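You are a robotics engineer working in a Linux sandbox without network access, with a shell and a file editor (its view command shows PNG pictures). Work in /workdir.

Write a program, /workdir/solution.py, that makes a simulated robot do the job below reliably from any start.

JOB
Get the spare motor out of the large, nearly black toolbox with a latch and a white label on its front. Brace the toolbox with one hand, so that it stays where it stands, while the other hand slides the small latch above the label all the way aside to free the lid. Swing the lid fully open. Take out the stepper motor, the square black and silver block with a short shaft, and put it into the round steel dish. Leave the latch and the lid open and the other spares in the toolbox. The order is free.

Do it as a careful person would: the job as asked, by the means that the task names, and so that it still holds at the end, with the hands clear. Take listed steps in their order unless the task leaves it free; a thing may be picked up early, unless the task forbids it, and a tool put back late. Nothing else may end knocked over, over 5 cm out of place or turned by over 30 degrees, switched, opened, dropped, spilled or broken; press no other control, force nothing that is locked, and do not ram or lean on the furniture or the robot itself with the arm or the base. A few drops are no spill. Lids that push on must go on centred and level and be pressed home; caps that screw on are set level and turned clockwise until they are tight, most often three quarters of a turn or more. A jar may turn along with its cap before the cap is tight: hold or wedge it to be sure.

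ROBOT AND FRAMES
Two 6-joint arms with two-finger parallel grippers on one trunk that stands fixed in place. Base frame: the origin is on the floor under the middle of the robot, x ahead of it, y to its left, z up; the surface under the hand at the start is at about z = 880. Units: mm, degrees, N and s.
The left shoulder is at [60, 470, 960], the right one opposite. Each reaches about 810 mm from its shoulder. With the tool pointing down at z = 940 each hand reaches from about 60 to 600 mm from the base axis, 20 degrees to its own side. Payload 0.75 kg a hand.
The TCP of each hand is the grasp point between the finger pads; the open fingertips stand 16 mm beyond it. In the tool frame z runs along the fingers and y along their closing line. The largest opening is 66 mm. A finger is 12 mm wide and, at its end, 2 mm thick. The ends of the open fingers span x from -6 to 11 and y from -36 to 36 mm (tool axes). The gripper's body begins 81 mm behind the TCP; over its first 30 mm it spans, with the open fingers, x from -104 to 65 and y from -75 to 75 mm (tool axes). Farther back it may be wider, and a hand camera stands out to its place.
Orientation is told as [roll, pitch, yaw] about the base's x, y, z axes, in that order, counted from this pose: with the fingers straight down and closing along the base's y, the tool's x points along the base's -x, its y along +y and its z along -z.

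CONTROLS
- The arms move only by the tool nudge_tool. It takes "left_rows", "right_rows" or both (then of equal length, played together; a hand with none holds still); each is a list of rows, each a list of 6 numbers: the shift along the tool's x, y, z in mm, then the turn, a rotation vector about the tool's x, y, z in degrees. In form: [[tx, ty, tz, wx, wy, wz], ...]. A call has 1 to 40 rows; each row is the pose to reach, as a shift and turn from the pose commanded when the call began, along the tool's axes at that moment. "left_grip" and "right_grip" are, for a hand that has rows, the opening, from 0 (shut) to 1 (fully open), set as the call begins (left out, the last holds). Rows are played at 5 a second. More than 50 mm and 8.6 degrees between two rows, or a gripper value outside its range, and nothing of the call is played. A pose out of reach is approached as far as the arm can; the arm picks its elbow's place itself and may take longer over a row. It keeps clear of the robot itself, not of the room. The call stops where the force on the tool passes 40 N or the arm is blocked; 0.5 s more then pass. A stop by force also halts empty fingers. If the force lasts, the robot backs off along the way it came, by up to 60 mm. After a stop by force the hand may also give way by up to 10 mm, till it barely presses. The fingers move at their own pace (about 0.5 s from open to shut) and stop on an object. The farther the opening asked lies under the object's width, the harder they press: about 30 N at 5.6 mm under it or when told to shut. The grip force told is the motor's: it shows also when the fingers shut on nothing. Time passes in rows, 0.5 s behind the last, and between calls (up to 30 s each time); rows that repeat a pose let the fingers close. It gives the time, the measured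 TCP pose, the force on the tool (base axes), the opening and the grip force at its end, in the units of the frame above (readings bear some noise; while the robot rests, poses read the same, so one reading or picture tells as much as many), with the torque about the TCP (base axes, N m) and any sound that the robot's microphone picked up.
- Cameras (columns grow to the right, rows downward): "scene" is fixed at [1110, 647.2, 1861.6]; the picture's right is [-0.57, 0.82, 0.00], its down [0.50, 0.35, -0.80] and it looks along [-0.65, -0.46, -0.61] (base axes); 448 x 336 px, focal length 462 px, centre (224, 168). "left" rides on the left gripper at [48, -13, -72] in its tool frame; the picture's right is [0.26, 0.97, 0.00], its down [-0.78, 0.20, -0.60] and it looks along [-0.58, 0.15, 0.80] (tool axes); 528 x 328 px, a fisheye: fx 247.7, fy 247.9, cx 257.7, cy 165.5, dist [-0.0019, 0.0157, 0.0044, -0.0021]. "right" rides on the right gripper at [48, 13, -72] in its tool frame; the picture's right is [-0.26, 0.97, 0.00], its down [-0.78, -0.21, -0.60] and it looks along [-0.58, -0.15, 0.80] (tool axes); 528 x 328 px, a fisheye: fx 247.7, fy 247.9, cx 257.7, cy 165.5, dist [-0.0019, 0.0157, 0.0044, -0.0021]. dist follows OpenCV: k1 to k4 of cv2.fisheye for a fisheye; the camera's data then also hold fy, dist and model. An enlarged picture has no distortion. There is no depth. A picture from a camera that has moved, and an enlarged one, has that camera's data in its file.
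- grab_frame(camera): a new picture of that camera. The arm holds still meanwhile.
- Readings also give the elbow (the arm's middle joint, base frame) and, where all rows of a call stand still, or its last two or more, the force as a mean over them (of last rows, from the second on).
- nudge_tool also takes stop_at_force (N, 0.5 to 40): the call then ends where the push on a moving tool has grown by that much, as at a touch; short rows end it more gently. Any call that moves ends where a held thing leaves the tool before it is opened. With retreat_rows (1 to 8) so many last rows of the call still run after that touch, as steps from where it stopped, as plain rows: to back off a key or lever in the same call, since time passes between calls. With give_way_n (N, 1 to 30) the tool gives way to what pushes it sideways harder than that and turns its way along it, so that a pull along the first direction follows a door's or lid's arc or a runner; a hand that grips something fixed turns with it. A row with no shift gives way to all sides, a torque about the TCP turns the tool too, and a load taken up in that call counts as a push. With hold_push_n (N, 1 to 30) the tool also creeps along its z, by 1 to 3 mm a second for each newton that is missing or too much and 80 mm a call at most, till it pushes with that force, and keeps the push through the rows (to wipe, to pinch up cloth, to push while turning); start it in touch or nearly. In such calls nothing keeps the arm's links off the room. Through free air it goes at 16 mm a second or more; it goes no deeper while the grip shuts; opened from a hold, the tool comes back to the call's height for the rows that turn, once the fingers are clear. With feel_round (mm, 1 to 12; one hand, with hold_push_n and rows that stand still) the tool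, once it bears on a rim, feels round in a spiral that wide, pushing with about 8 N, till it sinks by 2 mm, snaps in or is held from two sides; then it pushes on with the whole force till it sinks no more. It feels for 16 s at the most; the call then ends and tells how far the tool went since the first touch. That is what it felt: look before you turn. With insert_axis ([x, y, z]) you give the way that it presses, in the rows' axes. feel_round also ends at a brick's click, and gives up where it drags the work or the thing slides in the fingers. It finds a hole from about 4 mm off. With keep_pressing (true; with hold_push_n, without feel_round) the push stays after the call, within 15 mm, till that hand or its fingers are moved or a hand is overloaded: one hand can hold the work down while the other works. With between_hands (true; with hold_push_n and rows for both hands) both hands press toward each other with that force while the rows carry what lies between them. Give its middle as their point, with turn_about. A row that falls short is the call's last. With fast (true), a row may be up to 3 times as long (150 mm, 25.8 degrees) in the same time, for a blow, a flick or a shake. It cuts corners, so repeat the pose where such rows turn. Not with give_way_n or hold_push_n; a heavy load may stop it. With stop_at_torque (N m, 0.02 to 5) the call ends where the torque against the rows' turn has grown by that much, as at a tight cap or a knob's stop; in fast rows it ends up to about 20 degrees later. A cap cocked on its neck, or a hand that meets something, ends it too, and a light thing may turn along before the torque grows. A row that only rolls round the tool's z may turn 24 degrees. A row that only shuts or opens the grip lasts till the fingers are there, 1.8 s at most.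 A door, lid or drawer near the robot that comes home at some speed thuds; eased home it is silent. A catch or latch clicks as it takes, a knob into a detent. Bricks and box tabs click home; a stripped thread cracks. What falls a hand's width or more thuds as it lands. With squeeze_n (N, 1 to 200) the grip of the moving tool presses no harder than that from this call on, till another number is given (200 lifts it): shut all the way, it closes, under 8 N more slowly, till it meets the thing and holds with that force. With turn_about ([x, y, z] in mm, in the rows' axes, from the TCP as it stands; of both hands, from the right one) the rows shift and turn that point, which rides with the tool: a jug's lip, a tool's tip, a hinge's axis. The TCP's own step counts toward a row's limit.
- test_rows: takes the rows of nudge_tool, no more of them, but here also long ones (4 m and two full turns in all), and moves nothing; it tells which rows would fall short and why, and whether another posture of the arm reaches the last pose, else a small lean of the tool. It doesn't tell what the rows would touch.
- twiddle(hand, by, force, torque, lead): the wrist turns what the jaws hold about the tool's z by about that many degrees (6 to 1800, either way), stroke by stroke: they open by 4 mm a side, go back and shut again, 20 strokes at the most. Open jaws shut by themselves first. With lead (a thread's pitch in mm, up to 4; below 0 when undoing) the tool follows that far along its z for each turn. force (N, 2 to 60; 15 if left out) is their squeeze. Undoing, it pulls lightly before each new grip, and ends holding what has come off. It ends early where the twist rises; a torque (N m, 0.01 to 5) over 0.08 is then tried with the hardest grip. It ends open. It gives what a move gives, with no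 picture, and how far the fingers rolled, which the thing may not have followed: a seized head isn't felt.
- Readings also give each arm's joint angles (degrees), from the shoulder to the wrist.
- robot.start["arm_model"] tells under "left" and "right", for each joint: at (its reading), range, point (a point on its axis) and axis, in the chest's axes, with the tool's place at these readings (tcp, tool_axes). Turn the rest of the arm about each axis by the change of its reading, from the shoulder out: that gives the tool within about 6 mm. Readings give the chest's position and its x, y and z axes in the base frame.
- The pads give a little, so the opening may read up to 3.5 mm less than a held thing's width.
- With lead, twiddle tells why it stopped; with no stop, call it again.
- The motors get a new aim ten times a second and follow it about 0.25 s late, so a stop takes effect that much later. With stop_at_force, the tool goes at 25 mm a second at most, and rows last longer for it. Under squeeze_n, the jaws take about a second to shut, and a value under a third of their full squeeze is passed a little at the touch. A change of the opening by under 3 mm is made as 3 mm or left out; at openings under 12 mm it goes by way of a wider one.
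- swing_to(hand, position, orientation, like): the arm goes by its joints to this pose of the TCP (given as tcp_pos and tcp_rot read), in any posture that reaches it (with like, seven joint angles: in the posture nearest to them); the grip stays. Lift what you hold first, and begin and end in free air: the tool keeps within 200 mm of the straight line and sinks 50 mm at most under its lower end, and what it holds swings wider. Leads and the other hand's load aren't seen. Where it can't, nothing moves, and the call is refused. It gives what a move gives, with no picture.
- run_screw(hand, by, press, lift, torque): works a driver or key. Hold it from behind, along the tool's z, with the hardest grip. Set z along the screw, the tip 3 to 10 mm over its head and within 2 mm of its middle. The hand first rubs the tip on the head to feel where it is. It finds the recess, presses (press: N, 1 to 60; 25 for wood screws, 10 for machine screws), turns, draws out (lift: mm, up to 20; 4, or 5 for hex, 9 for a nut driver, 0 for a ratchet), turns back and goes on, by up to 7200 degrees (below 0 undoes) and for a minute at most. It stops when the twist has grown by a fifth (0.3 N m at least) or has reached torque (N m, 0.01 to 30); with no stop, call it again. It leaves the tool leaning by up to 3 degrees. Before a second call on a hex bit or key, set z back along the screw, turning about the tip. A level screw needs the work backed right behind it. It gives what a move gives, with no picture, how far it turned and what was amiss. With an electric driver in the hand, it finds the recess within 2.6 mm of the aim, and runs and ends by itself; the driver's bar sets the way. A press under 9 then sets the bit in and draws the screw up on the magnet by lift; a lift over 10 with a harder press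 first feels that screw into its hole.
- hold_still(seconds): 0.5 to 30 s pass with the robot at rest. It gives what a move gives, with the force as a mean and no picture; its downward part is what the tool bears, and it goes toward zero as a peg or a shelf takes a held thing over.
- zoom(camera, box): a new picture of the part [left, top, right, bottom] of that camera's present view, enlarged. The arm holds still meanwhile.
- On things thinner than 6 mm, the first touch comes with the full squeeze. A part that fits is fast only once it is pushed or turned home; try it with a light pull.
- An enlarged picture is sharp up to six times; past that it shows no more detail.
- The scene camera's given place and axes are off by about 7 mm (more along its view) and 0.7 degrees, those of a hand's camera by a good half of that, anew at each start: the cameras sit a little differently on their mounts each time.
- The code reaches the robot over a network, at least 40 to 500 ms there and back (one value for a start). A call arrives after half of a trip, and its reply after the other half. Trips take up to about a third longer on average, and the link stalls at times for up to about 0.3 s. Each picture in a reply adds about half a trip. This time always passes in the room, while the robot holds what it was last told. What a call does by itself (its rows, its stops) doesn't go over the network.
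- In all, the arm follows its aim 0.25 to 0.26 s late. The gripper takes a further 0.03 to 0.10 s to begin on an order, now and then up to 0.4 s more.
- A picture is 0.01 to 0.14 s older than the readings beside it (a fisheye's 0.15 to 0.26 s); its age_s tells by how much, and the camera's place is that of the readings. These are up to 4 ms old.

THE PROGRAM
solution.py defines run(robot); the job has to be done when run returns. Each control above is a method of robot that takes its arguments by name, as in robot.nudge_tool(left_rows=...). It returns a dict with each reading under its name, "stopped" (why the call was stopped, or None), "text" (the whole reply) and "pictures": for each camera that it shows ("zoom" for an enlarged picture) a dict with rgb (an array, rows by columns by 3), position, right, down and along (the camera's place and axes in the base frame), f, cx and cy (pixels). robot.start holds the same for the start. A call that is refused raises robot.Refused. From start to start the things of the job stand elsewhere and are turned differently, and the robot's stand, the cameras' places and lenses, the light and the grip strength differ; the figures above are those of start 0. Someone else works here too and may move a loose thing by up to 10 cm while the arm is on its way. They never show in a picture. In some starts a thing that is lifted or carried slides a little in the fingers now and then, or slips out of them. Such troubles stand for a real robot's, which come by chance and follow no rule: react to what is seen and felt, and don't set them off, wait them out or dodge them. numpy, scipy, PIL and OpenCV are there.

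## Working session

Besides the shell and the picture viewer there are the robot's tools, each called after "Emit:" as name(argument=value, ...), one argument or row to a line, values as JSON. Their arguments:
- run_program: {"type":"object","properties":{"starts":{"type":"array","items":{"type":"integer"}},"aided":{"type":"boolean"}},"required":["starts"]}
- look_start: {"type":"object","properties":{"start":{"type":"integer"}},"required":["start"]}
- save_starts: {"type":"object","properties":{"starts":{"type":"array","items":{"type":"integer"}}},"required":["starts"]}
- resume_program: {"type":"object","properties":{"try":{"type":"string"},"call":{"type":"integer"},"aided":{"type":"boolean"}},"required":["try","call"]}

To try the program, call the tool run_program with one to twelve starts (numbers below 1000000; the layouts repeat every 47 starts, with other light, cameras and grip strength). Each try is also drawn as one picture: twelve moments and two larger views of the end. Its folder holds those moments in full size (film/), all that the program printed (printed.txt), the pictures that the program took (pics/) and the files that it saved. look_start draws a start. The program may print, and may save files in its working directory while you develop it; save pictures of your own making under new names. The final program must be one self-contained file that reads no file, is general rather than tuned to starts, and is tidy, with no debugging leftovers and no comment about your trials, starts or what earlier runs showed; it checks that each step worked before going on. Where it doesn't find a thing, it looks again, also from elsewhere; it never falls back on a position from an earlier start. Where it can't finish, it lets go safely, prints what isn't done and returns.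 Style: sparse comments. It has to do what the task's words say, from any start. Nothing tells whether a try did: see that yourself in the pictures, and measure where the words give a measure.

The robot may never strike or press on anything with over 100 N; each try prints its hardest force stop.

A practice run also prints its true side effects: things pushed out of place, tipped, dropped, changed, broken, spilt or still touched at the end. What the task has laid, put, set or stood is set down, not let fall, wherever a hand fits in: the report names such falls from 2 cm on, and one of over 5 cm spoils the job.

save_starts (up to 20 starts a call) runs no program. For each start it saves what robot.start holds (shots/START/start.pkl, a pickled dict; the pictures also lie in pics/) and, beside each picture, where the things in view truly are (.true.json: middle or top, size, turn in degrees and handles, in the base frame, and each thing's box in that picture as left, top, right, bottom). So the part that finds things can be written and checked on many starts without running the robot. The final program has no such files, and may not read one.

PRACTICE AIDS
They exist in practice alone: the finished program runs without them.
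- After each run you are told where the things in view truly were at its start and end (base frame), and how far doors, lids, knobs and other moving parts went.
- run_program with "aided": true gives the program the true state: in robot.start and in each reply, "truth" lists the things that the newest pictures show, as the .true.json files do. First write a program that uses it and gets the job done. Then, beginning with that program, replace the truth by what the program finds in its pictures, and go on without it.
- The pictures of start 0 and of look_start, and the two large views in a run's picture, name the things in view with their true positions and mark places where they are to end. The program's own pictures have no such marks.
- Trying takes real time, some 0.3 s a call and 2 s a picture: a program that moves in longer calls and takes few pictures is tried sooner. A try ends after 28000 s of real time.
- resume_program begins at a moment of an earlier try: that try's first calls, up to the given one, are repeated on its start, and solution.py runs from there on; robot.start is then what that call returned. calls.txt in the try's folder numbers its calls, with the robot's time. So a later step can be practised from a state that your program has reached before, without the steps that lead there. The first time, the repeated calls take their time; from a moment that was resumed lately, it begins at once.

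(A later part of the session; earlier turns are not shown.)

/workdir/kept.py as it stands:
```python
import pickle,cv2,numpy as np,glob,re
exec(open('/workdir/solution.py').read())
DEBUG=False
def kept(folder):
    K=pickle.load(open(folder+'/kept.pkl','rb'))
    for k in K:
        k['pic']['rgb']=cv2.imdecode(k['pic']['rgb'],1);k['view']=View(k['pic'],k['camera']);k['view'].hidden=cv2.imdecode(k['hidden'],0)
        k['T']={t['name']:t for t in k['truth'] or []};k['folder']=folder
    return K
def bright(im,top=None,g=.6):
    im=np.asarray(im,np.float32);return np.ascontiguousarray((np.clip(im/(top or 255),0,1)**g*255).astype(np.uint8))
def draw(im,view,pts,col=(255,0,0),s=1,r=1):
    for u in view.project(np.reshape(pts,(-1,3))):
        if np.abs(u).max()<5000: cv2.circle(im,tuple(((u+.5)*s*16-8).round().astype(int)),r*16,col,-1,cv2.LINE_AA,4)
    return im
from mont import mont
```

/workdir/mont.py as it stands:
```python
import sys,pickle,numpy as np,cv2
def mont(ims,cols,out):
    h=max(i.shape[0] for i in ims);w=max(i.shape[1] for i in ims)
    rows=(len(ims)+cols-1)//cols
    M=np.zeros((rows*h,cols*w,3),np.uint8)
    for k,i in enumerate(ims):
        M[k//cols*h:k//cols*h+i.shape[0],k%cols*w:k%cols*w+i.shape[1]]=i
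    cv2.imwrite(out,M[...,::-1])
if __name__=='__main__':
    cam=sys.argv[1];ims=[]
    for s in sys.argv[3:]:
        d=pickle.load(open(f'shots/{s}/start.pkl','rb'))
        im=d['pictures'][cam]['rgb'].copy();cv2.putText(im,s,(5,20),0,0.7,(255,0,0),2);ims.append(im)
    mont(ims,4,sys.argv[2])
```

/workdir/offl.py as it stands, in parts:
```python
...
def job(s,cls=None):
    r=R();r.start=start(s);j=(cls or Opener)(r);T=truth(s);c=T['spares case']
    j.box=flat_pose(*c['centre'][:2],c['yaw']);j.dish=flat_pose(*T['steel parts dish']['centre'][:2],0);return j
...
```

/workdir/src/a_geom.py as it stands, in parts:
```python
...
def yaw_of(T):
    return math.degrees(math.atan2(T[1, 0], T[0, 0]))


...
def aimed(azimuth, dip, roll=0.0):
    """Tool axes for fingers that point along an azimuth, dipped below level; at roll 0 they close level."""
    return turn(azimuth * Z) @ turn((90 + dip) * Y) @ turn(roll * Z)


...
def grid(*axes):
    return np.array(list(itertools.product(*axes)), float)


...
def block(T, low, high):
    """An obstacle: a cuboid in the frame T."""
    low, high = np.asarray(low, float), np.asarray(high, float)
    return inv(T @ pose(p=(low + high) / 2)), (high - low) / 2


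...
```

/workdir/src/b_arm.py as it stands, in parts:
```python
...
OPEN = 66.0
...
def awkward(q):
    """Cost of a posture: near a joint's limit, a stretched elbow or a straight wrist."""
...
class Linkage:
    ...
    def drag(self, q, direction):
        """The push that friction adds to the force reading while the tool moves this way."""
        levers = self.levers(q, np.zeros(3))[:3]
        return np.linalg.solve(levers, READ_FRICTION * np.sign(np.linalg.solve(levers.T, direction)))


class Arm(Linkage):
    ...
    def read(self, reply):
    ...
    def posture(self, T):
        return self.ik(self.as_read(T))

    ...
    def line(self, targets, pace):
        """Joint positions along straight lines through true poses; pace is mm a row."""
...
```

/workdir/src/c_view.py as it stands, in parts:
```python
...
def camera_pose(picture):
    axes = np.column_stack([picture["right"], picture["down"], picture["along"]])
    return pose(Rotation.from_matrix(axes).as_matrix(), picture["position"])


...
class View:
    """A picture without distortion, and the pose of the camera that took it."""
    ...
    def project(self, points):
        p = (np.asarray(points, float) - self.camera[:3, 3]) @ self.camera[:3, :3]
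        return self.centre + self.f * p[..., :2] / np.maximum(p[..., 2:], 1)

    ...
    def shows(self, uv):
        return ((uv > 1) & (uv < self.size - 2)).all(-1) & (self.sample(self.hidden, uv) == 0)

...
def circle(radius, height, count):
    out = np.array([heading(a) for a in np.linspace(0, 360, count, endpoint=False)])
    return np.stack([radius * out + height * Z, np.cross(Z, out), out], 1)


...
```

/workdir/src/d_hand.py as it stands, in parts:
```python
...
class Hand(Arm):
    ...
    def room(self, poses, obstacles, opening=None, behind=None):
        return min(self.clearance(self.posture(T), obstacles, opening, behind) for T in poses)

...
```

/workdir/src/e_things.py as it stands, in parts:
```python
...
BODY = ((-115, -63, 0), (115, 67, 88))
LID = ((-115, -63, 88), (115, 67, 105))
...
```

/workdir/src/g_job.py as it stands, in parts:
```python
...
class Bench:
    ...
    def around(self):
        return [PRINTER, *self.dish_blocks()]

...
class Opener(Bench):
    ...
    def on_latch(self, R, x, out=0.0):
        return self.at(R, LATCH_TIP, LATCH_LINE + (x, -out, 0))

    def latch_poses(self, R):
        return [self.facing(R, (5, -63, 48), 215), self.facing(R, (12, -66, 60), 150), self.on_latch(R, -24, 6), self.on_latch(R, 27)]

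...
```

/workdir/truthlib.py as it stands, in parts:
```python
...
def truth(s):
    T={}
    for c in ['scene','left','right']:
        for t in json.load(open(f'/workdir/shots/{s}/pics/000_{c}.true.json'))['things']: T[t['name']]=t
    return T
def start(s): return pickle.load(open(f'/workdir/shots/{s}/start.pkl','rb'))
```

```bash
cd /workdir; cat offl.py; cat sk.py; cat truthlib.py; ls; ls shots | wc -l
```

```text
import sys,time
exec(open('/workdir/solution.py').read())
from truthlib import *
class R: pass
DEBUG=False
def job(s,cls=None):
    r=R();r.start=start(s);j=(cls or Opener)(r);T=truth(s);c=T['spares case']
    j.box=flat_pose(*c['centre'][:2],c['yaw']);j.dish=flat_pose(*T['steel parts dish']['centre'][:2],0);return j
ORDER=sorted(range(47),key=lambda s:wrap(truth(s)['spares case']['yaw']+90))
if __name__=='__main__':
  for s in map(int,sys.argv[1:]) if sys.argv[1:] else ORDER:
    j=job(s);t=time.time();o='%2d '%s
    try:
        h,Rl,Rb,sp=j.plan_latch();b=h.partner;o+='%s%s e%.0f|%s%s e%.0f %.0fs'%(h.name[0],describe(Rl)[:2],h.effort(j.latch_poses(Rl)),tuple(int(round(v)) for v in Rb),sp[:2].astype(int),b.effort(j.brace_poses(Rb,sp)),time.time()-t)
    except Failed as e: o+=str(e)
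    print(o.replace(', ',' '),end=' ;; ',flush=True)
import sys
exec(open('kept.py').read())
# usage: sk.py run:idx,idx ...   (no idx: list)
ims=[]
for a in sys.argv[1:]:
    f,_,ii=a.partition(':');K=kept('runs/'+f)
    if not ii:
        print(f,' '.join('%d:%s/%s'%(i,k['stage'][:4],k['hand'][0]) for i,k in enumerate(K[:90])));continue
    for i in map(int,ii.split(',')):
        k=K[i];v=k['view'];im=bright(v.rgb,g=.7);im[v.hidden>0]=im[v.hidden>0]*.75
        s=min(420/im.shape[1],300/im.shape[0]);im=cv2.resize(im,None,fx=s,fy=s,interpolation=cv2.INTER_AREA)
        cv2.putText(im,'%s %d %s'%(f[9:],i,k['hand'][0]),(3,14),0,.5,(255,255,0),1);ims.append(im)
if ims: mont(ims,3,'v/a.png')
import json,pickle,numpy as np
def truth(s):
    T={}
    for c in ['scene','left','right']:
        for t in json.load(open(f'/workdir/shots/{s}/pics/000_{c}.true.json'))['things']: T[t['name']]=t
    return T
def start(s): return pickle.load(open(f'/workdir/shots/{s}/start.pkl','rb'))
__pycache__
ba.py
build.sh
e1.py
e2.py
e3.py
e4.py
e5.py
e6.py
ed.py
ex1.py
ex2.py
ex3.py
ex4.py
fing.py
fix.pkl
fr.py
kept.py
kfit.py
lg.sh
lib0.py
ls.sh
lv.sh
mont.py
mp.py
o1.txt
o2.txt
offd.py
offl.py
offm.py
offm2.py
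pics
rect.py
runs
shots
sk.py
sol_old.py
solution.py
src
src_bak1
src_bak2
src_bak3
src_bak4
start0
summ.py
t1.py
t10.py
t11.py
t12.py
t13.py
t14.py
t15.py
t16.py
t17.py
t18.py
t19.py
t2.py
t20.py
t21.py
t22.py
t23.py
t3.py
t4.py
t5.py
t6.py
t7.py
t8.py
t9.py
tab.py
top.py
truthlib.py
v
60
```

```bash
cd /workdir; ls runs/037_start132 runs/037_start132/film; cat runs/037_start132/printed.txt | head; sed -n 1,5p runs/037_start132/calls.txt; python3 - <<'E'
import pickle
exec(open('kept.py').read())
K=kept('runs/037_start132')
for i,k in enumerate(K[:50]):
    t=[x for x in (k['truth'] or []) if x['name']=='spares case']
    print(i,k['stage'],k['hand'],t and (t[0]['centre'],t[0]['yaw']))
E
```

```text
runs/037_start132:
calls.txt
film
film.png
kept.pkl
log.pkl
out.txt
pics
printed.txt
solution.py

runs/037_start132/film:
00_0s.png
01_37s.png
02_59s.png
03_75s.png
04_99s.png
05_124s.png
06_156s.png
07_196s.png
08_250s.png
09_297s.png
10_373s.png
11_454s.png
Setback: the latch is not all the way aside|Setback: the label is not where it was|Setback: found no way to the latch with the toolbox braced|Setback: found no way to the latch with the toolbox braced|Setback: found no way to the latch with the toolbox braced|Setback: found no way to the latch with the toolbox braced|Setback: found no way to the latch with the toolbox braced|Not done: the latch is not aside; the lid is not fully open; the motor is not in the dish
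1 0.2 s zoom
2 1.0 s zoom
3 4.9 s nudge_tool
4 7.9 s nudge_tool
5 8.4 s zoom
0 survey right ([561.0, 20.0, 924.0], 30.0)
1 survey left ([561.0, 20.0, 924.0], 30.0)
2 survey right ([561.0, 20.0, 924.0], 30.0)
3 survey left ([561.0, 20.0, 924.0], 30.0)
4 survey right ([561.0, 20.0, 924.0], 30.0)
5 survey left ([561.0, 20.0, 924.0], 30.0)
6 survey right ([561.0, 20.0, 924.0], 30.0)
7 survey left ([561.0, 20.0, 924.0], 30.0)
8 latch right ([561.0, 20.0, 924.0], 30.0)
9 latch left ([561.0, 20.0, 924.0], 30.0)
10 latch right ([561.0, 20.0, 924.0], 30.0)
11 latch right ([561.0, 20.0, 924.0], 30.0)
12 latched right ([561.0, 21.0, 924.0], 31.0)
13 latched right ([560.0, 22.0, 924.0], 31.0)
14 latched right ([559.0, 24.0, 924.0], 31.0)
15 latched right ([559.0, 25.0, 924.0], 32.0)
16 survey right ([558.0, 27.0, 924.0], 31.0)
17 survey left ([558.0, 27.0, 924.0], 31.0)
18 survey right ([558.0, 27.0, 924.0], 31.0)
19 survey left ([558.0, 27.0, 924.0], 31.0)
20 survey right ([558.0, 27.0, 924.0], 31.0)
21 survey left ([558.0, 27.0, 924.0], 31.0)
22 survey left ([558.0, 27.0, 924.0], 31.0)
23 latch right ([558.0, 27.0, 924.0], 31.0)
24 latch left ([558.0, 27.0, 924.0], 31.0)
25 latch right ([574.0, 47.0, 924.0], 36.0)
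26 latch right ([575.0, 49.0, 924.0], 36.0)
27 latched right ([578.0, 60.0, 924.0], 56.0)
28 survey right ([572.0, 73.0, 924.0], 52.0)
29 survey left ([572.0, 73.0, 924.0], 52.0)
30 survey right ([572.0, 73.0, 924.0], 52.0)
31 survey left ([572.0, 73.0, 924.0], 52.0)
32 survey right ([572.0, 73.0, 924.0], 52.0)
33 survey left ([572.0, 73.0, 924.0], 52.0)
34 survey left ([572.0, 73.0, 924.0], 52.0)
35 survey right ([572.0, 73.0, 924.0], 52.0)
36 survey left ([572.0, 73.0, 924.0], 52.0)
37 survey right ([572.0, 73.0, 924.0], 52.0)
38 survey left ([572.0, 73.0, 924.0], 52.0)
39 survey right ([572.0, 73.0, 924.0], 52.0)
40 survey left ([572.0, 73.0, 924.0], 52.0)
41 survey left ([572.0, 73.0, 924.0], 52.0)
42 survey right ([572.0, 73.0, 924.0], 52.0)
43 survey left ([572.0, 73.0, 924.0], 52.0)
44 survey right ([572.0, 73.0, 924.0], 52.0)
45 survey left ([572.0, 73.0, 924.0], 52.0)
46 survey right ([572.0, 73.0, 924.0], 52.0)
47 survey left ([572.0, 73.0, 924.0], 52.0)
48 survey left ([572.0, 73.0, 924.0], 52.0)
49 survey right ([572.0, 73.0, 924.0], 52.0)
```

View /workdir/runs/037_start132/film.png

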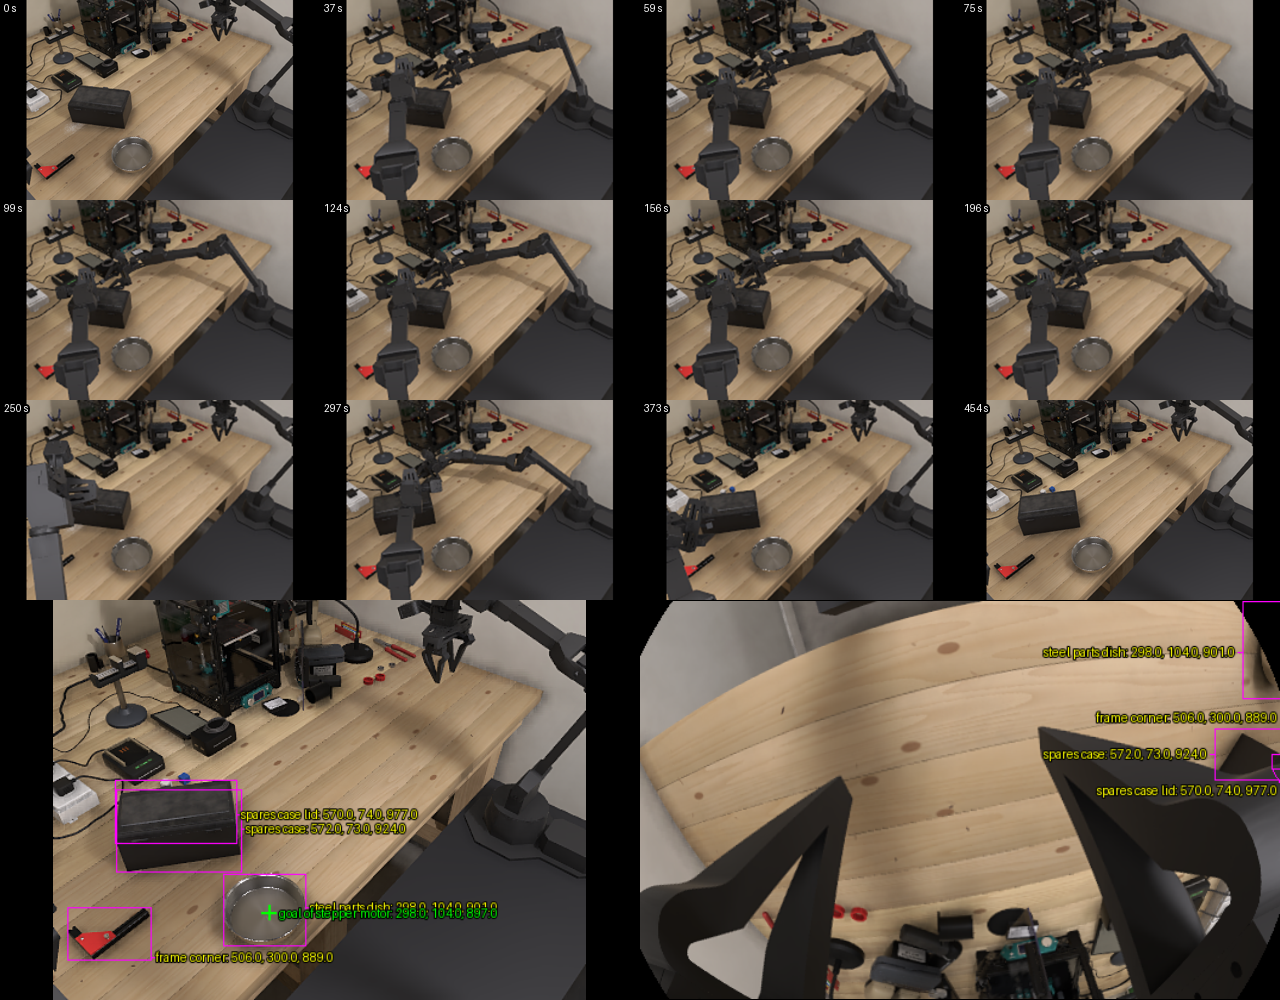

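```bash
cd /workdir; python3 sk.py 037_start132:10,11,12,13,14,15,23,24,25,26,27
```

```text
(no output)
```

View /workdir/v/a.png

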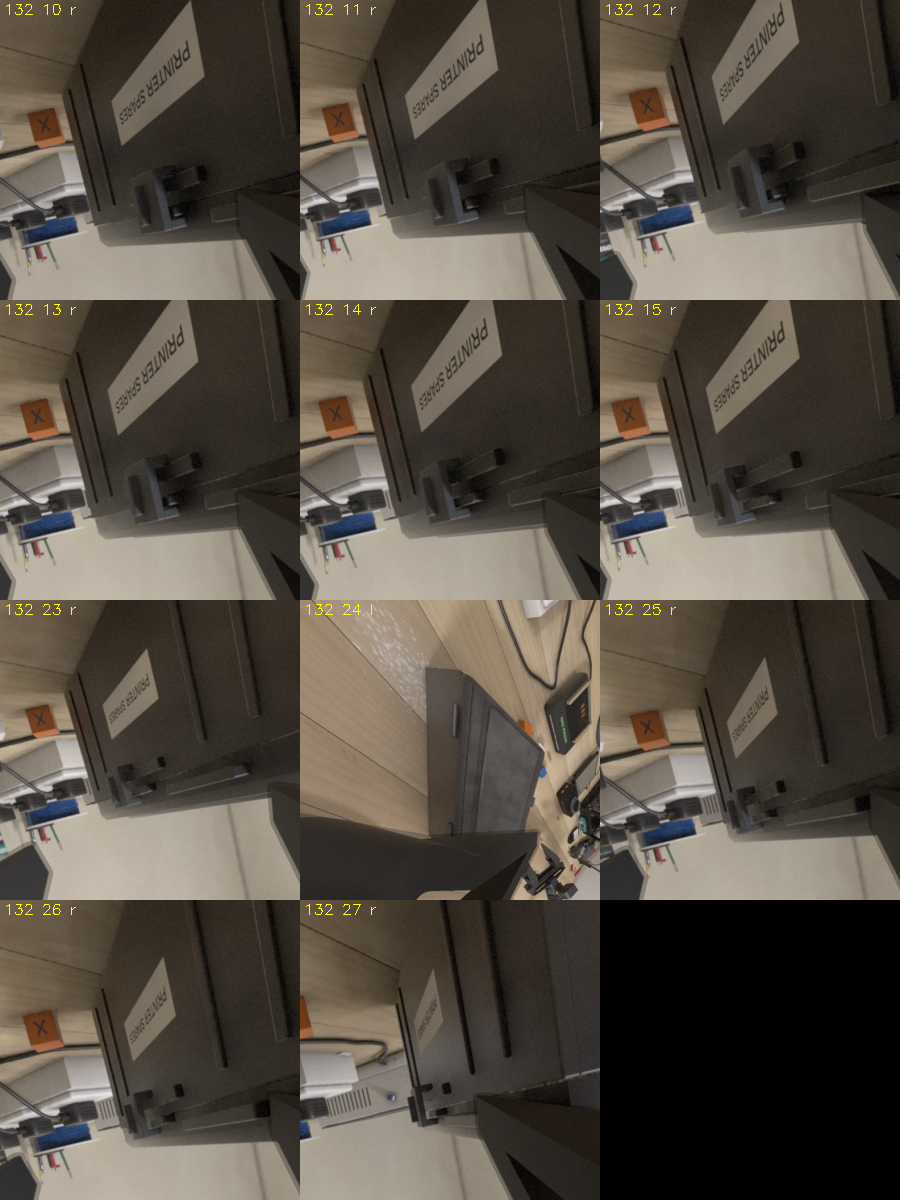

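```bash
cd /workdir; cat > t24.py <<'E'
import sys
__name__='x'
exec(open('offl.py').read())
for s in (38,43):
    j=job(s);h=j.right;print(s,j.box[:2,3],yaw_of(j.box))
    real=[block(j.box,*BODY),block(j.box,*LID),block(j.box,(-90,-74,92),(-35,-63,96))]
    for az in (22,29,36,43,50,57):
      for dip in (12,25,37,44):
        R=aimed(az,dip);P=j.latch_poses(R);qs=[h.posture(T) for T in P]
        if any(q is None for q in qs): print(az,dip,'far');continue
        along=j.box[:3,0]
        rd=np.linalg.norm(h.drag(h.posture(j.on_latch(R,24)),along)+10*along)
        print(az,dip,'eff',[round(awkward(q),1) for q in qs],'q',qs[3].round(),'read %.0f'%rd,'around',[round(h.room([T],j.around(),OPEN)) for T in P],'box',[round(h.room([T],real,OPEN)) for T in P])
E
python3 t24.py
```

```text
38 [561.  20.] 29.999999999999996
22 12 eff [np.float64(0.6), np.float64(0.6), np.float64(0.4), np.float64(0.7)] q [  29.   44.   71.  117.   25. -124.] read 34 around [26, 39, 16, -1] box [17, -8, 1, -1]
22 25 eff [np.float64(1.3), np.float64(2.0), np.float64(1.4), np.float64(1.1)] q [ 30.  43.  63.  63.  23. -71.] read 34 around [77, 45, 12, 0] box [11, -8, 1, 3]
22 37 eff [np.float64(0.6), np.float64(0.3), np.float64(0.3), np.float64(0.4)] q [ 31.  47.  49.  29.  37. -37.] read 36 around [72, 43, 12, 5] box [13, -5, 2, 4]
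22 44 eff [0.0, 0.0, 0.0, np.float64(2.9)] q [ 31.  52.  34.  19.  51. -27.] read 41 around [61, 43, 12, 10] box [23, 0, 3, 3]
29 12 eff [np.float64(0.1), np.float64(0.1), np.float64(0.0), np.float64(0.1)] q [  27.   47.   65.  103.   32. -113.] read 37 around [26, 33, 3, 1] box [26, -1, 3, 4]
29 25 eff [np.float64(0.1), np.float64(0.4), np.float64(0.2), np.float64(0.1)] q [ 28.  46.  57.  64.  32. -74.] read 36 around [65, 29, 3, 3] box [26, -3, 3, 7]
29 37 eff [np.float64(0.0), 0.0, 0.0, np.float64(1.5)] q [ 29.  51.  41.  35.  45. -45.] read 40 around [52, 29, 3, 8] box [24, -4, 2, 6]
29 44 eff [0.0, 0.0, 0.0, inf] q [ 30.  61.  17.  24.  62. -33.] read 51 around [42, 29, 3, 14] box [29, 0, 3, 5]
36 12 eff [np.float64(0.0), 0.0, 0.0, np.float64(0.0)] q [  25.   51.   57.   93.   40. -104.] read 40 around [26, 14, -6, 6] box [26, 0, 5, 8]
36 25 eff [0.0, 0.0, 0.0, np.float64(0.6)] q [ 26.  51.  48.  62.  41. -74.] read 40 around [41, 13, -6, 6] box [35, 0, 4, 8]
36 37 eff [0.0, 0.0, 0.0, np.float64(5.9)] q [ 27.  58.  26.  37.  56. -49.] read 49 around [30, 13, -6, 6] box [34, 3, 3, 8]
36 44 far
43 12 eff [0.0, 0.0, 0.0, np.float64(1.3)] q [ 23.  57.  45.  85.  48. -96.] read 48 around [22, -3, -17, -9] box [26, 8, 6, 8]
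43 25 eff [0.0, 0.0, 0.0, np.float64(4.0)] q [ 25.  59.  33.  59.  52. -71.] read 50 around [16, -3, -16, -9] box [45, 3, 5, 8]
43 37 far
43 44 far
50 12 eff [0.0, 0.0, 0.0, inf] q [ 22.  68.  23.  77.  58. -84.] read 77 around [-5, -19, -8, -26] box [26, 15, 7, 8]
50 25 far
50 37 far
50 44 far
57 12 far
57 25 far
57 37 far
57 44 farTraceback (most recent call last):
  File "/workdir/t24.py", line 5, in <module>
    j=job(s);h=j.right;print(s,j.box[:2,3],yaw_of(j.box))
  File "<string>", line 7, in job
TypeError: 'numpy.ndarray' object is not callable
```

```bash
cd /workdir; python3 - <<'E'
import cv2,numpy as np,json
from truthlib import *
ims=[]
for s in (43,38,0,19):
    im=cv2.imread(f'shots/{s}/pics/000_scene.png')[0:200,0:280];ims.append(cv2.resize(im,None,fx=2.2,fy=2.2,interpolation=cv2.INTER_CUBIC))
cv2.imwrite('v/a.png',np.vstack([np.hstack(ims[:2]),np.hstack(ims[2:])]))
for s in (43,38,0,19,1,2):
    T=truth(s);print(s,[(k,v.get('centre'),v.get('size'),v.get('yaw'),v.get('now')) for k,v in T.items() if 'print' in k or 'door' in k])
print(list(truth(43)))
E
```

```text
43 []
38 []
0 []
19 []
1 []
2 []
['spares case', 'spares case latch', 'spares case lid', 'steel parts dish', 'glass wash jar', 'frame corner', 'wire brush']
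```

View /workdir/v/a.png

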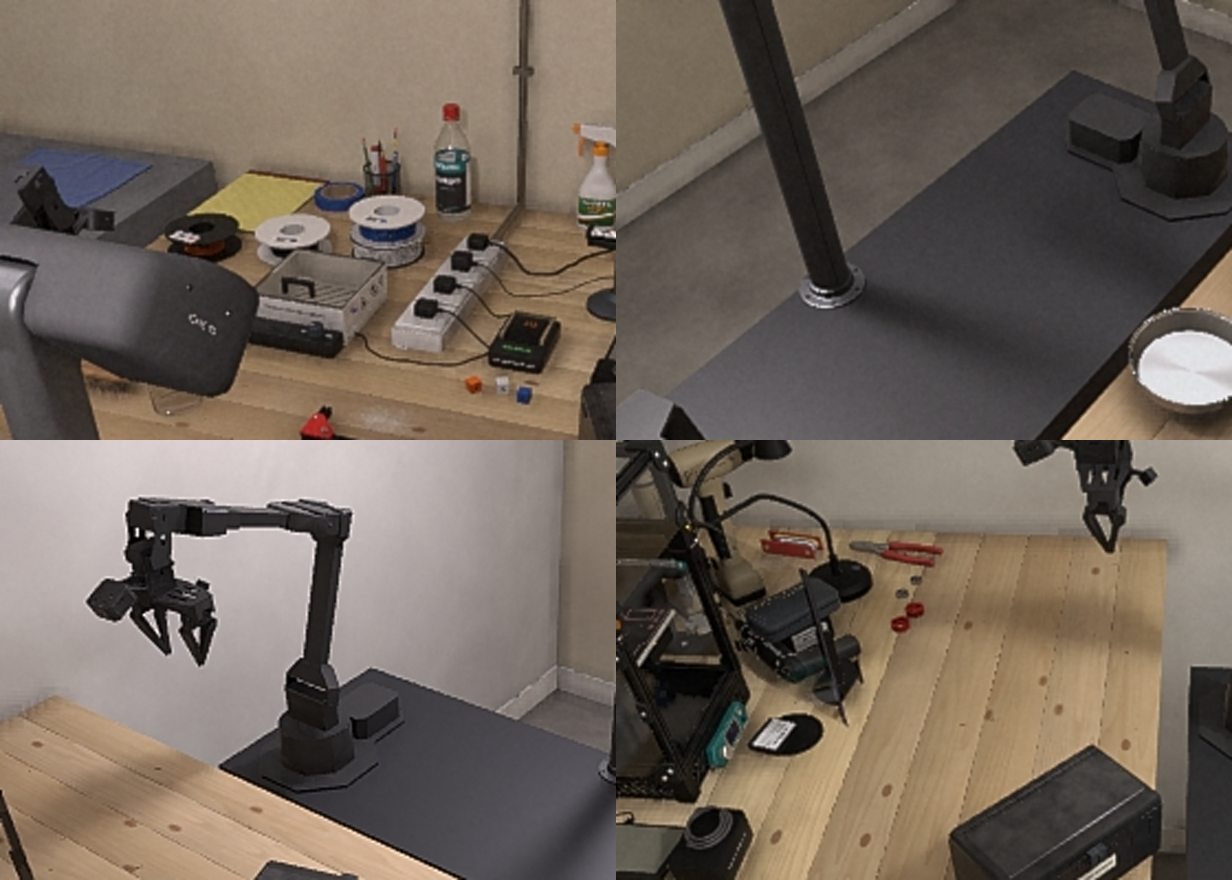

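```bash
cd /workdir; cat top.py; cat > t25.py <<'E'
import sys
__name__='x'
exec(open('offl.py').read())
exec(open('mont.py').read()) if 0 else None
ims=[]
for s in range(47):
    P=start(s)['pictures']['scene'];v=View(P,camera_pose(P))
    if not v.shows(v.project(np.array([[650,-360,880.],[650,-360,1050],[750,-150,880]]))).all(): continue
    xs,ys=np.meshgrid(np.arange(900,450,-2.0),np.arange(50,-600,-2.0),indexing='ij')
    uv=v.project(np.stack([xs,ys,0*xs+880],-1)).astype(np.float32)
    im=cv2.remap(np.asarray(P['rgb']),uv[...,0],uv[...,1],cv2.INTER_CUBIC)[...,::-1].copy()
    im=(255*(im/255.)**.7).astype(np.uint8)
    for x in (600,700,800): cv2.line(im,(0,(900-x)//2),(12,(900-x)//2),(0,255,255),1)
    for x in (600,700,800):
        for y in range(0,-600,-100): cv2.circle(im,((50-y)//2,(900-x)//2),2,(0,0,255),-1)
    cv2.putText(im,str(s),(3,14),0,.5,(255,255,0),1);ims.append(im)
print(len(ims));ims=ims[:16];ims+=[0*ims[0]]*(-len(ims)%4)
cv2.imwrite('v/a.png',np.vstack([np.hstack(ims[i:i+4]) for i in range(0,len(ims),4)]))
E
python3 t25.py
```

```text
import sys
exec(''.join(open(f'/workdir/src/{n}').read() for n in('a_geom.py','b_arm.py','c_view.py')))
from truthlib import *
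from mont import mont
ims=[]
for s in map(int,sys.argv[1:]):
    p=start(s)['pictures']['scene'];v=View(p,camera_pose(p))
    xs,ys=np.meshgrid(np.arange(900,-300,-3.),np.arange(600,-600,-3.),indexing='ij')
    uv=v.project(np.stack([xs,ys,0*xs+880],-1));im=(v.sample(v.rgb,uv)*v.shows(uv)[...,None]).astype(np.uint8).copy()
    for x in range(-200,900,100):
        cv2.line(im,(0,(900-x)//3),(8 if x%200 else 400,(900-x)//3),(0,255,255),1);cv2.putText(im,str(x),(0,(900-x)//3),0,.35,(255,0,0))
    cv2.line(im,(200,0),(200,400),(0,255,255),1);cv2.putText(im,str(s),(350,390),0,.7,(255,0,0),2);ims.append(im)
mont(ims,4,'v/a.png')
31
```

View /workdir/v/a.png

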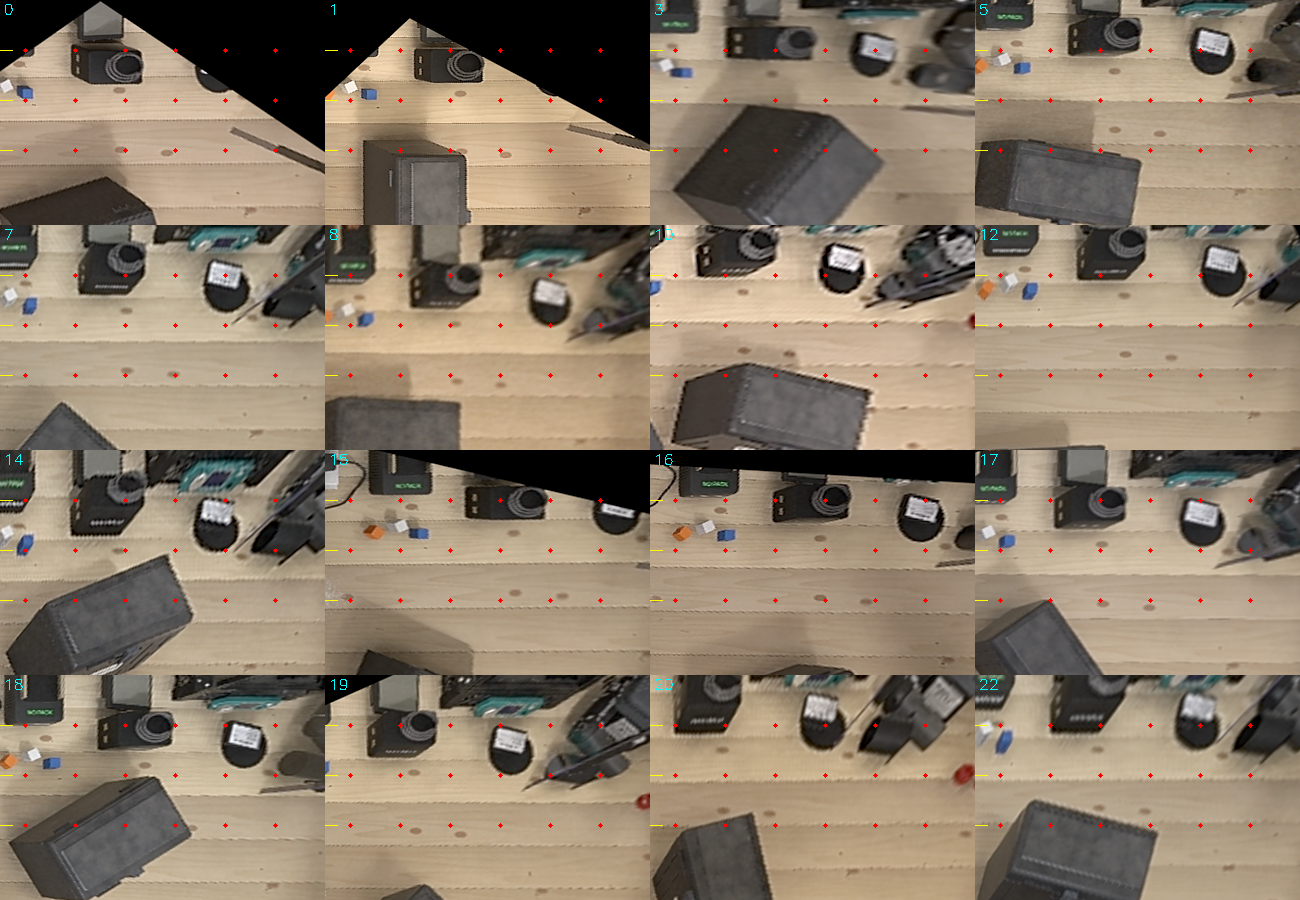

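```bash
cd /workdir; ls -d runs/*start43 runs/*start90 runs/*start137 2>/dev/null; cat > t26.py <<'E'
import sys
__name__='x'
exec(open('offl.py').read())
exec(open('kept.py').read())
import glob
f=sorted(glob.glob('runs/*start43'))[-1];K=kept(f);print(f,[(i,k['stage'],k['hand']) for i,k in enumerate(K[:12])])
ims=[]
for k in K[2:4]:
    v=k['view'];im=bright(v.rgb,g=.7).copy()
    for p in grid((600,700,800),range(0,-600,-100),[880]):
        u=v.project(p);cv2.circle(im,tuple(int(a) for a in u),2,(255,0,0),-1)
        if p[0]==700: cv2.putText(im,'%d'%p[1],tuple(int(a) for a in u),0,.4,(255,255,0))
    ims.append(cv2.resize(im,None,fx=1.3,fy=1.3))
mont(ims,1,'v/a.png')
E
python3 t26.py
```

```text
runs/015_start43
runs/015_start43 [(0, 'start', 'right'), (1, 'start', 'left'), (2, 'survey', 'right'), (3, 'survey', 'left'), (4, 'survey', 'right'), (5, 'survey', 'left'), (6, 'survey', 'right'), (7, 'survey', 'left'), (8, 'latch', 'right'), (9, 'latch', 'left'), (10, 'latch', 'right')]
```

View /workdir/v/a.png

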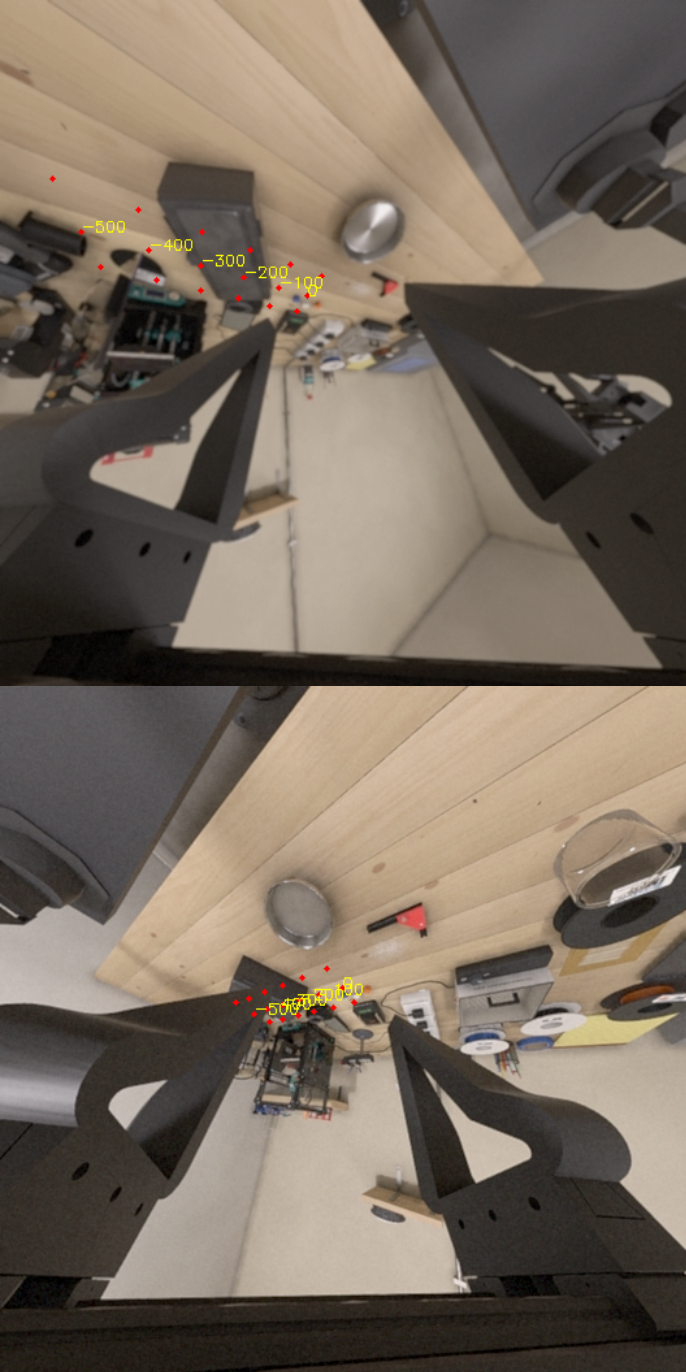

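```bash
cd /workdir; cat runs/015_start43/out.txt 2>/dev/null| cut -c1-200 | head -30; cat runs/015_start43/printed.txt | cut -c1-200 | head -30; python3 - <<'E'
import cv2,glob,numpy as np
F=sorted(glob.glob('runs/015_start43/film/*'));print(F)
ims=[cv2.resize(cv2.imread(f),None,fx=1.4,fy=1.4,interpolation=cv2.INTER_CUBIC) for f in (F[0],F[-3])]
ims2=[cv2.resize(cv2.imread(f'shots/{s}/pics/000_scene.png'),ims[0].shape[1::-1],interpolation=cv2.INTER_CUBIC) for s in (20,14)]
cv2.imwrite('v/a.png',np.vstack([np.hstack(ims),np.hstack(ims2)]))
E
```

```text
calib right [-4.  -2.8  4.1] [1. 1.]
calib left [ 5.5 -1.1  1.3] [1. 1.]
== survey
  sight right 0.53 0 (array([ 571., -244.,  873.]), 22)
  sight left 0.87 0 (array([ 563., -219.,  878.]), 22)
  label 0.6 1
  dish right 0.45 [ 793. -407.  880.]
  dish left 0.84 [413.  53. 868.]
SURVEY box err [-11.   7.] -2 dish [1. 1.] lid 0 -0.0
plan to the latch 9.2
plan to brace the toolbox 9.1
== latch
latch right (57, 37, 0) brace (-99, 20, 0) [-102   51  105]
  anchor right [-15.6   2.5   2.3] [ 1.5 -2.4 -3.8] 16 5
  outline 0.76
  anchor left [-30.5  -8.6   1.6] [ 2.2 -0.4  6.4] 32 7
  anchor right [ 1.3 -3.6  1.8] [0.5 0.1 0.1] 15 5
Traceback (most recent call last):
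  File "solution.py", line 1236, in run
    try: go(robot)
         ~~^^^^^^^
  File "solution.py", line 1252, in go
    j.slide_latch()
    ~~~~~~~~~~~~~^^
  File "solution.py", line 1138, in slide_latch
    if not helper.touch_down(on_lid, 16):
           ~~~~~~~~~~~~~~~~~^^^^^^^^^^^^
  File "solution.py", line 315, in touch_down
    self.move(shifted(target, 24 * Z))
    ~~~~~~~~~^^^^^^^^^^^^^^^^^^^^^^^^^
Failed('the left hand cannot reach')
['runs/015_start43/film/00_0s.png', 'runs/015_start43/film/01_0s.png', 'runs/015_start43/film/02_6s.png', 'runs/015_start43/film/03_6s.png', 'runs/015_start43/film/04_14s.png', 'runs/015_start43/film/05_14s.png', 'runs/015_start43/film/06_20s.png', 'runs/015_start43/film/07_20s.png', 'runs/015_start43/film/08_25s.png', 'runs/015_start43/film/09_25s.png', 'runs/015_start43/film/10_30s.png', 'runs/015_start43/film/11_30s.png']
```

View /workdir/v/a.png

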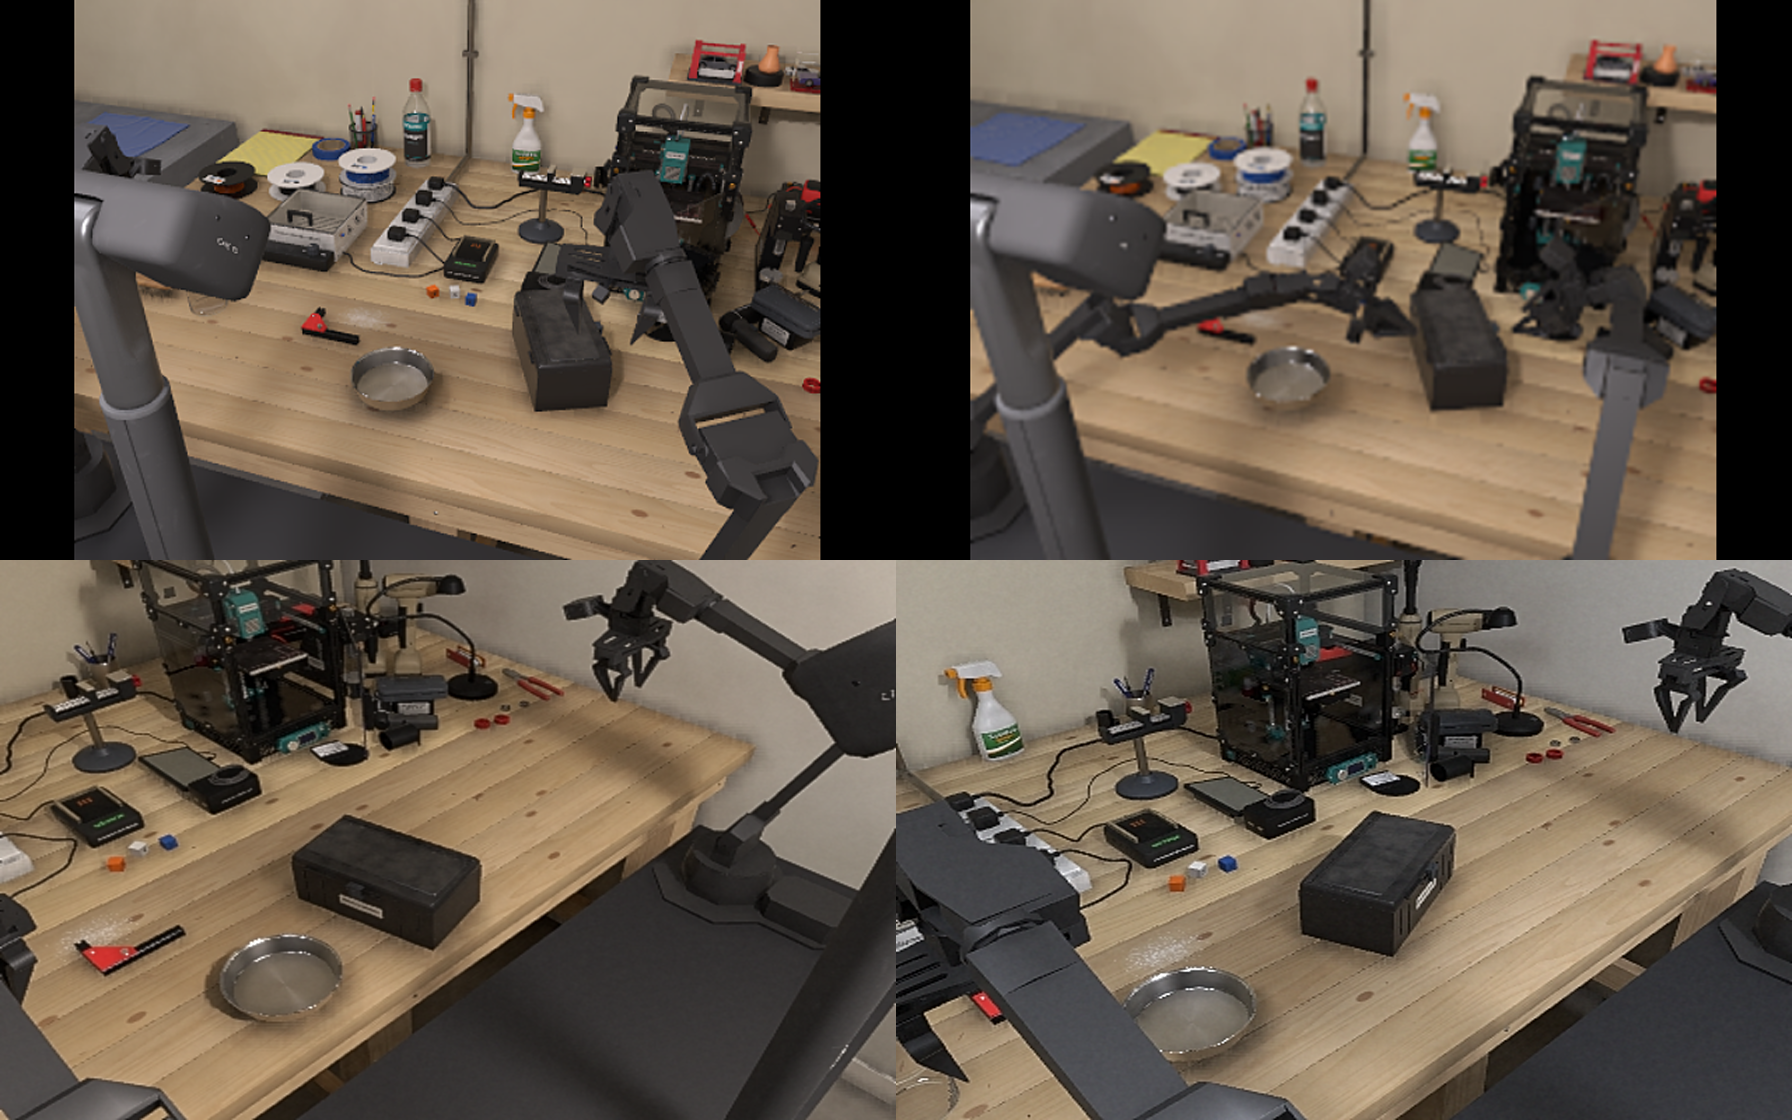

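```bash
cd /workdir; python3 - <<'E'
from truthlib import *
for s in (19,15,10,16,14,20,22,3,18,8,43,38):
    T=truth(s);print(s,[(k[:5],[round(a) for a in v['centre'][:2]],round(v.get('yaw',0))) for k,v in T.items() if k in('spares case','glass wash jar','frame corner','wire brush')])
print(sorted((round(truth(s)['spares case']['centre'][0]),round(truth(s)['spares case']['centre'][1]),round(truth(s)['spares case']['yaw']),s) for s in range(47))[-18:])
E
```

```text
19 [('spare', [339, -119], -134), ('glass', [540, 570], -90), ('frame', [551, 328], -90)]
15 [('spare', [384, -85], -114), ('glass', [540, 420], -90), ('wire ', [540, 640], -87), ('frame', [551, 304], -90)]
10 [('spare', [499, -124], -103), ('glass', [590, 570], -90), ('frame', [635, 400], -90)]
16 [('spare', [368, -172], -70), ('glass', [540, 420], -90), ('wire ', [540, 640], -87), ('frame', [581, 250], -90)]
14 [('spare', [491, -96], -68), ('glass', [540, 520], -90), ('wire ', [540, 740], -87), ('frame', [648, 350], -90)]
20 [('spare', [371, -45], -167), ('glass', [540, 620], -90), ('frame', [551, 260], -90)]
22 [('spare', [446, -66], -105), ('glass', [590, 520], -90), ('frame', [601, 291], -90)]
3 [('spare', [579, -120], -42), ('glass', [590, 520], -90)]
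18 [('spare', [569, -105], -58), ('glass', [540, 470], -90), ('wire ', [540, 690], -87)]
8 [('spare', [461, -37], -92), ('glass', [540, 470], -90), ('wire ', [540, 690], -87)]
43 [('spare', [569, -219], 24), ('glass', [540, 520], -90), ('frame', [551, 228], -90), ('wire ', [540, 740], -87)]
38 [('spare', [561, 20], 30), ('glass', [540, 470], -90), ('frame', [506, 300], -90), ('wire ', [540, 690], -87)]
[(461, -37, -92, 8), (491, -96, -68, 14), (492, -154, -28, 32), (499, -124, -103, 10), (499, -89, -91, 9), (505, -157, -44, 6), (509, -139, -34, 31), (510, -55, -121, 34), (512, -172, -53, 33), (512, -112, 0, 1), (541, -82, -99, 5), (549, -113, -62, 44), (553, -124, -43, 26), (561, 20, 30, 38), (569, -219, 24, 43), (569, -105, -58, 18), (579, -120, -42, 3), (582, -105, -64, 46)]
```

```bash
cd /workdir; time python3 offl.py 2>&1 | tr ';' '\n' | grep . | cut -c1-70 | paste - - 
```

```text
21 l(78 37) e0|(-123 45 90)[-72 -42] e0 10s 	 39 l(78 37) e0|(-142 36 90)[-25 -22] e0 9s 
 41 l(78 37) e0|(232 45 -90)[  0 -22] e0 10s 	 20 l(78 37) e0|(235 45 90)[-72 -42] e0 10s 
 27 l(71 37) e0|(210 45 90)[-25 -22] e0 8s 	 42 l(71 31) e0|(209 66 0)[ 50 -22] e0 10s 
 40 l(57 31) e0|(192 66 0)[ 72 -42] e0 11s 	 17 l(64 31) e0|(196 66 0)[ 50 -22] e0 9s 
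 24 l(85 44) e0|(214 36 90)[-25 -22] e0 12s 	 19 l(85 37) e1|(203 45 90)[-50 -22] e0 9s 
  7 l(85 25) e0|(204 66 0)[-50 -42] e0 11s 	 34 l(78 44) e0|(196 36 90)[ 50 -22] e0 8s 
 15 l(78 31) e0|(184 45 90)[-50 -22] e0 12s 	 22 l(71 31) e0|(167 45 90)[ 50 -22] e0 11s 
 10 r(85 37) e0|(20 28 -90)[-72 -42] e0 3s 	  5 r(85 37) e0|(21 28 -90)[-72 -42] e0 3s 
 30 r(85 37) e0|(16 36 -90)[-72 -42] e0 3s 	  8 r(78 37) e0|(10 36 -90)[-72 -42] e0 5s 
  9 r(85 31) e0|(24 36 -90)[-72 -42] e0 3s 	 23 r(85 37) e0|(20 36 -90)[-72 -42] e0 4s 
 12 r(85 31) e0|(11 66 0)[-72 -42] e0 8s 	 36 r(78 37) e0|(1 36 -90)[-72 -42] e0 3s 
  0 r(78 37) e0|(2 36 -90)[-72 -42] e0 4s 	  4 r(78 37) e0|(-7 45 -90)[-72 -42] e0 5s 
 28 r(78 37) e0|(-8 36 -90)[-72 -42] e0 2s 	 16 r(78 37) e0|(-13 36 -90)[-72 -42] e0 3s 
 35 r(78 37) e0|(-3 45 -90)[-72 -42] e0 7s 	 14 r(78 37) e0|(-3 36 -90)[-72 -42] e0 3s 
 11 r(71 37) e0|(1 36 -90)[-72 -42] e1 3s 	 13 r(71 37) e0|(-12 36 -90)[-72 -42] e1 2s 
 46 r(71 37) e0|(-1 28 -90)[-72 -42] e0 2s 	 44 r(71 37) e0|(-6 28 -90)[-72 -42] e1 2s 
 18 r(64 37) e0|(-9 28 -90)[-72 -42] e0 2s 	 29 r(71 37) e0|(-19 36 -90)[-72 -42] e0 3s 
 33 r(64 25) e1|(11 28 -90)[-72 -42] e0 2s 	 37 r(71 37) e0|(-5 45 -90)[-72 -42] e0 5s 
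  6 r(85 44) e2|(1 28 90)[-72 -42] e0 2s 	 26 r(85 44) e1|(5 28 90)[-72 -42] e0 1s 
  3 r(85 44) e1|(5 28 -90)[-72 -42] e1 1s 	 31 r(85 44) e0|(-9 28 90)[-72 -42] e0 1s 
 32 r(85 37) e0|(-17 28 -90)[-72 -42] e0 1s 	  1 r(64 31) e0|(-58 36 -90)[-72 -22] e2 4s 
 45 r(78 37) e0|(-68 58 0)[-72 -42] e0 9s 	 25 r(78 37) e0|(-54 36 -90)[-50 -22] e0 4s 
  2 r(71 37) e0|(-70 36 90)[ 50 -22] e0 7s 	 43 found no way to the latch with the toolbox braced 
 38 r(22 44) e3|(-71 36 -90)[ 25 -22] e1 2s 	 
real	4m12.405s
user	4m5.522s
sys	0m0.225s
```

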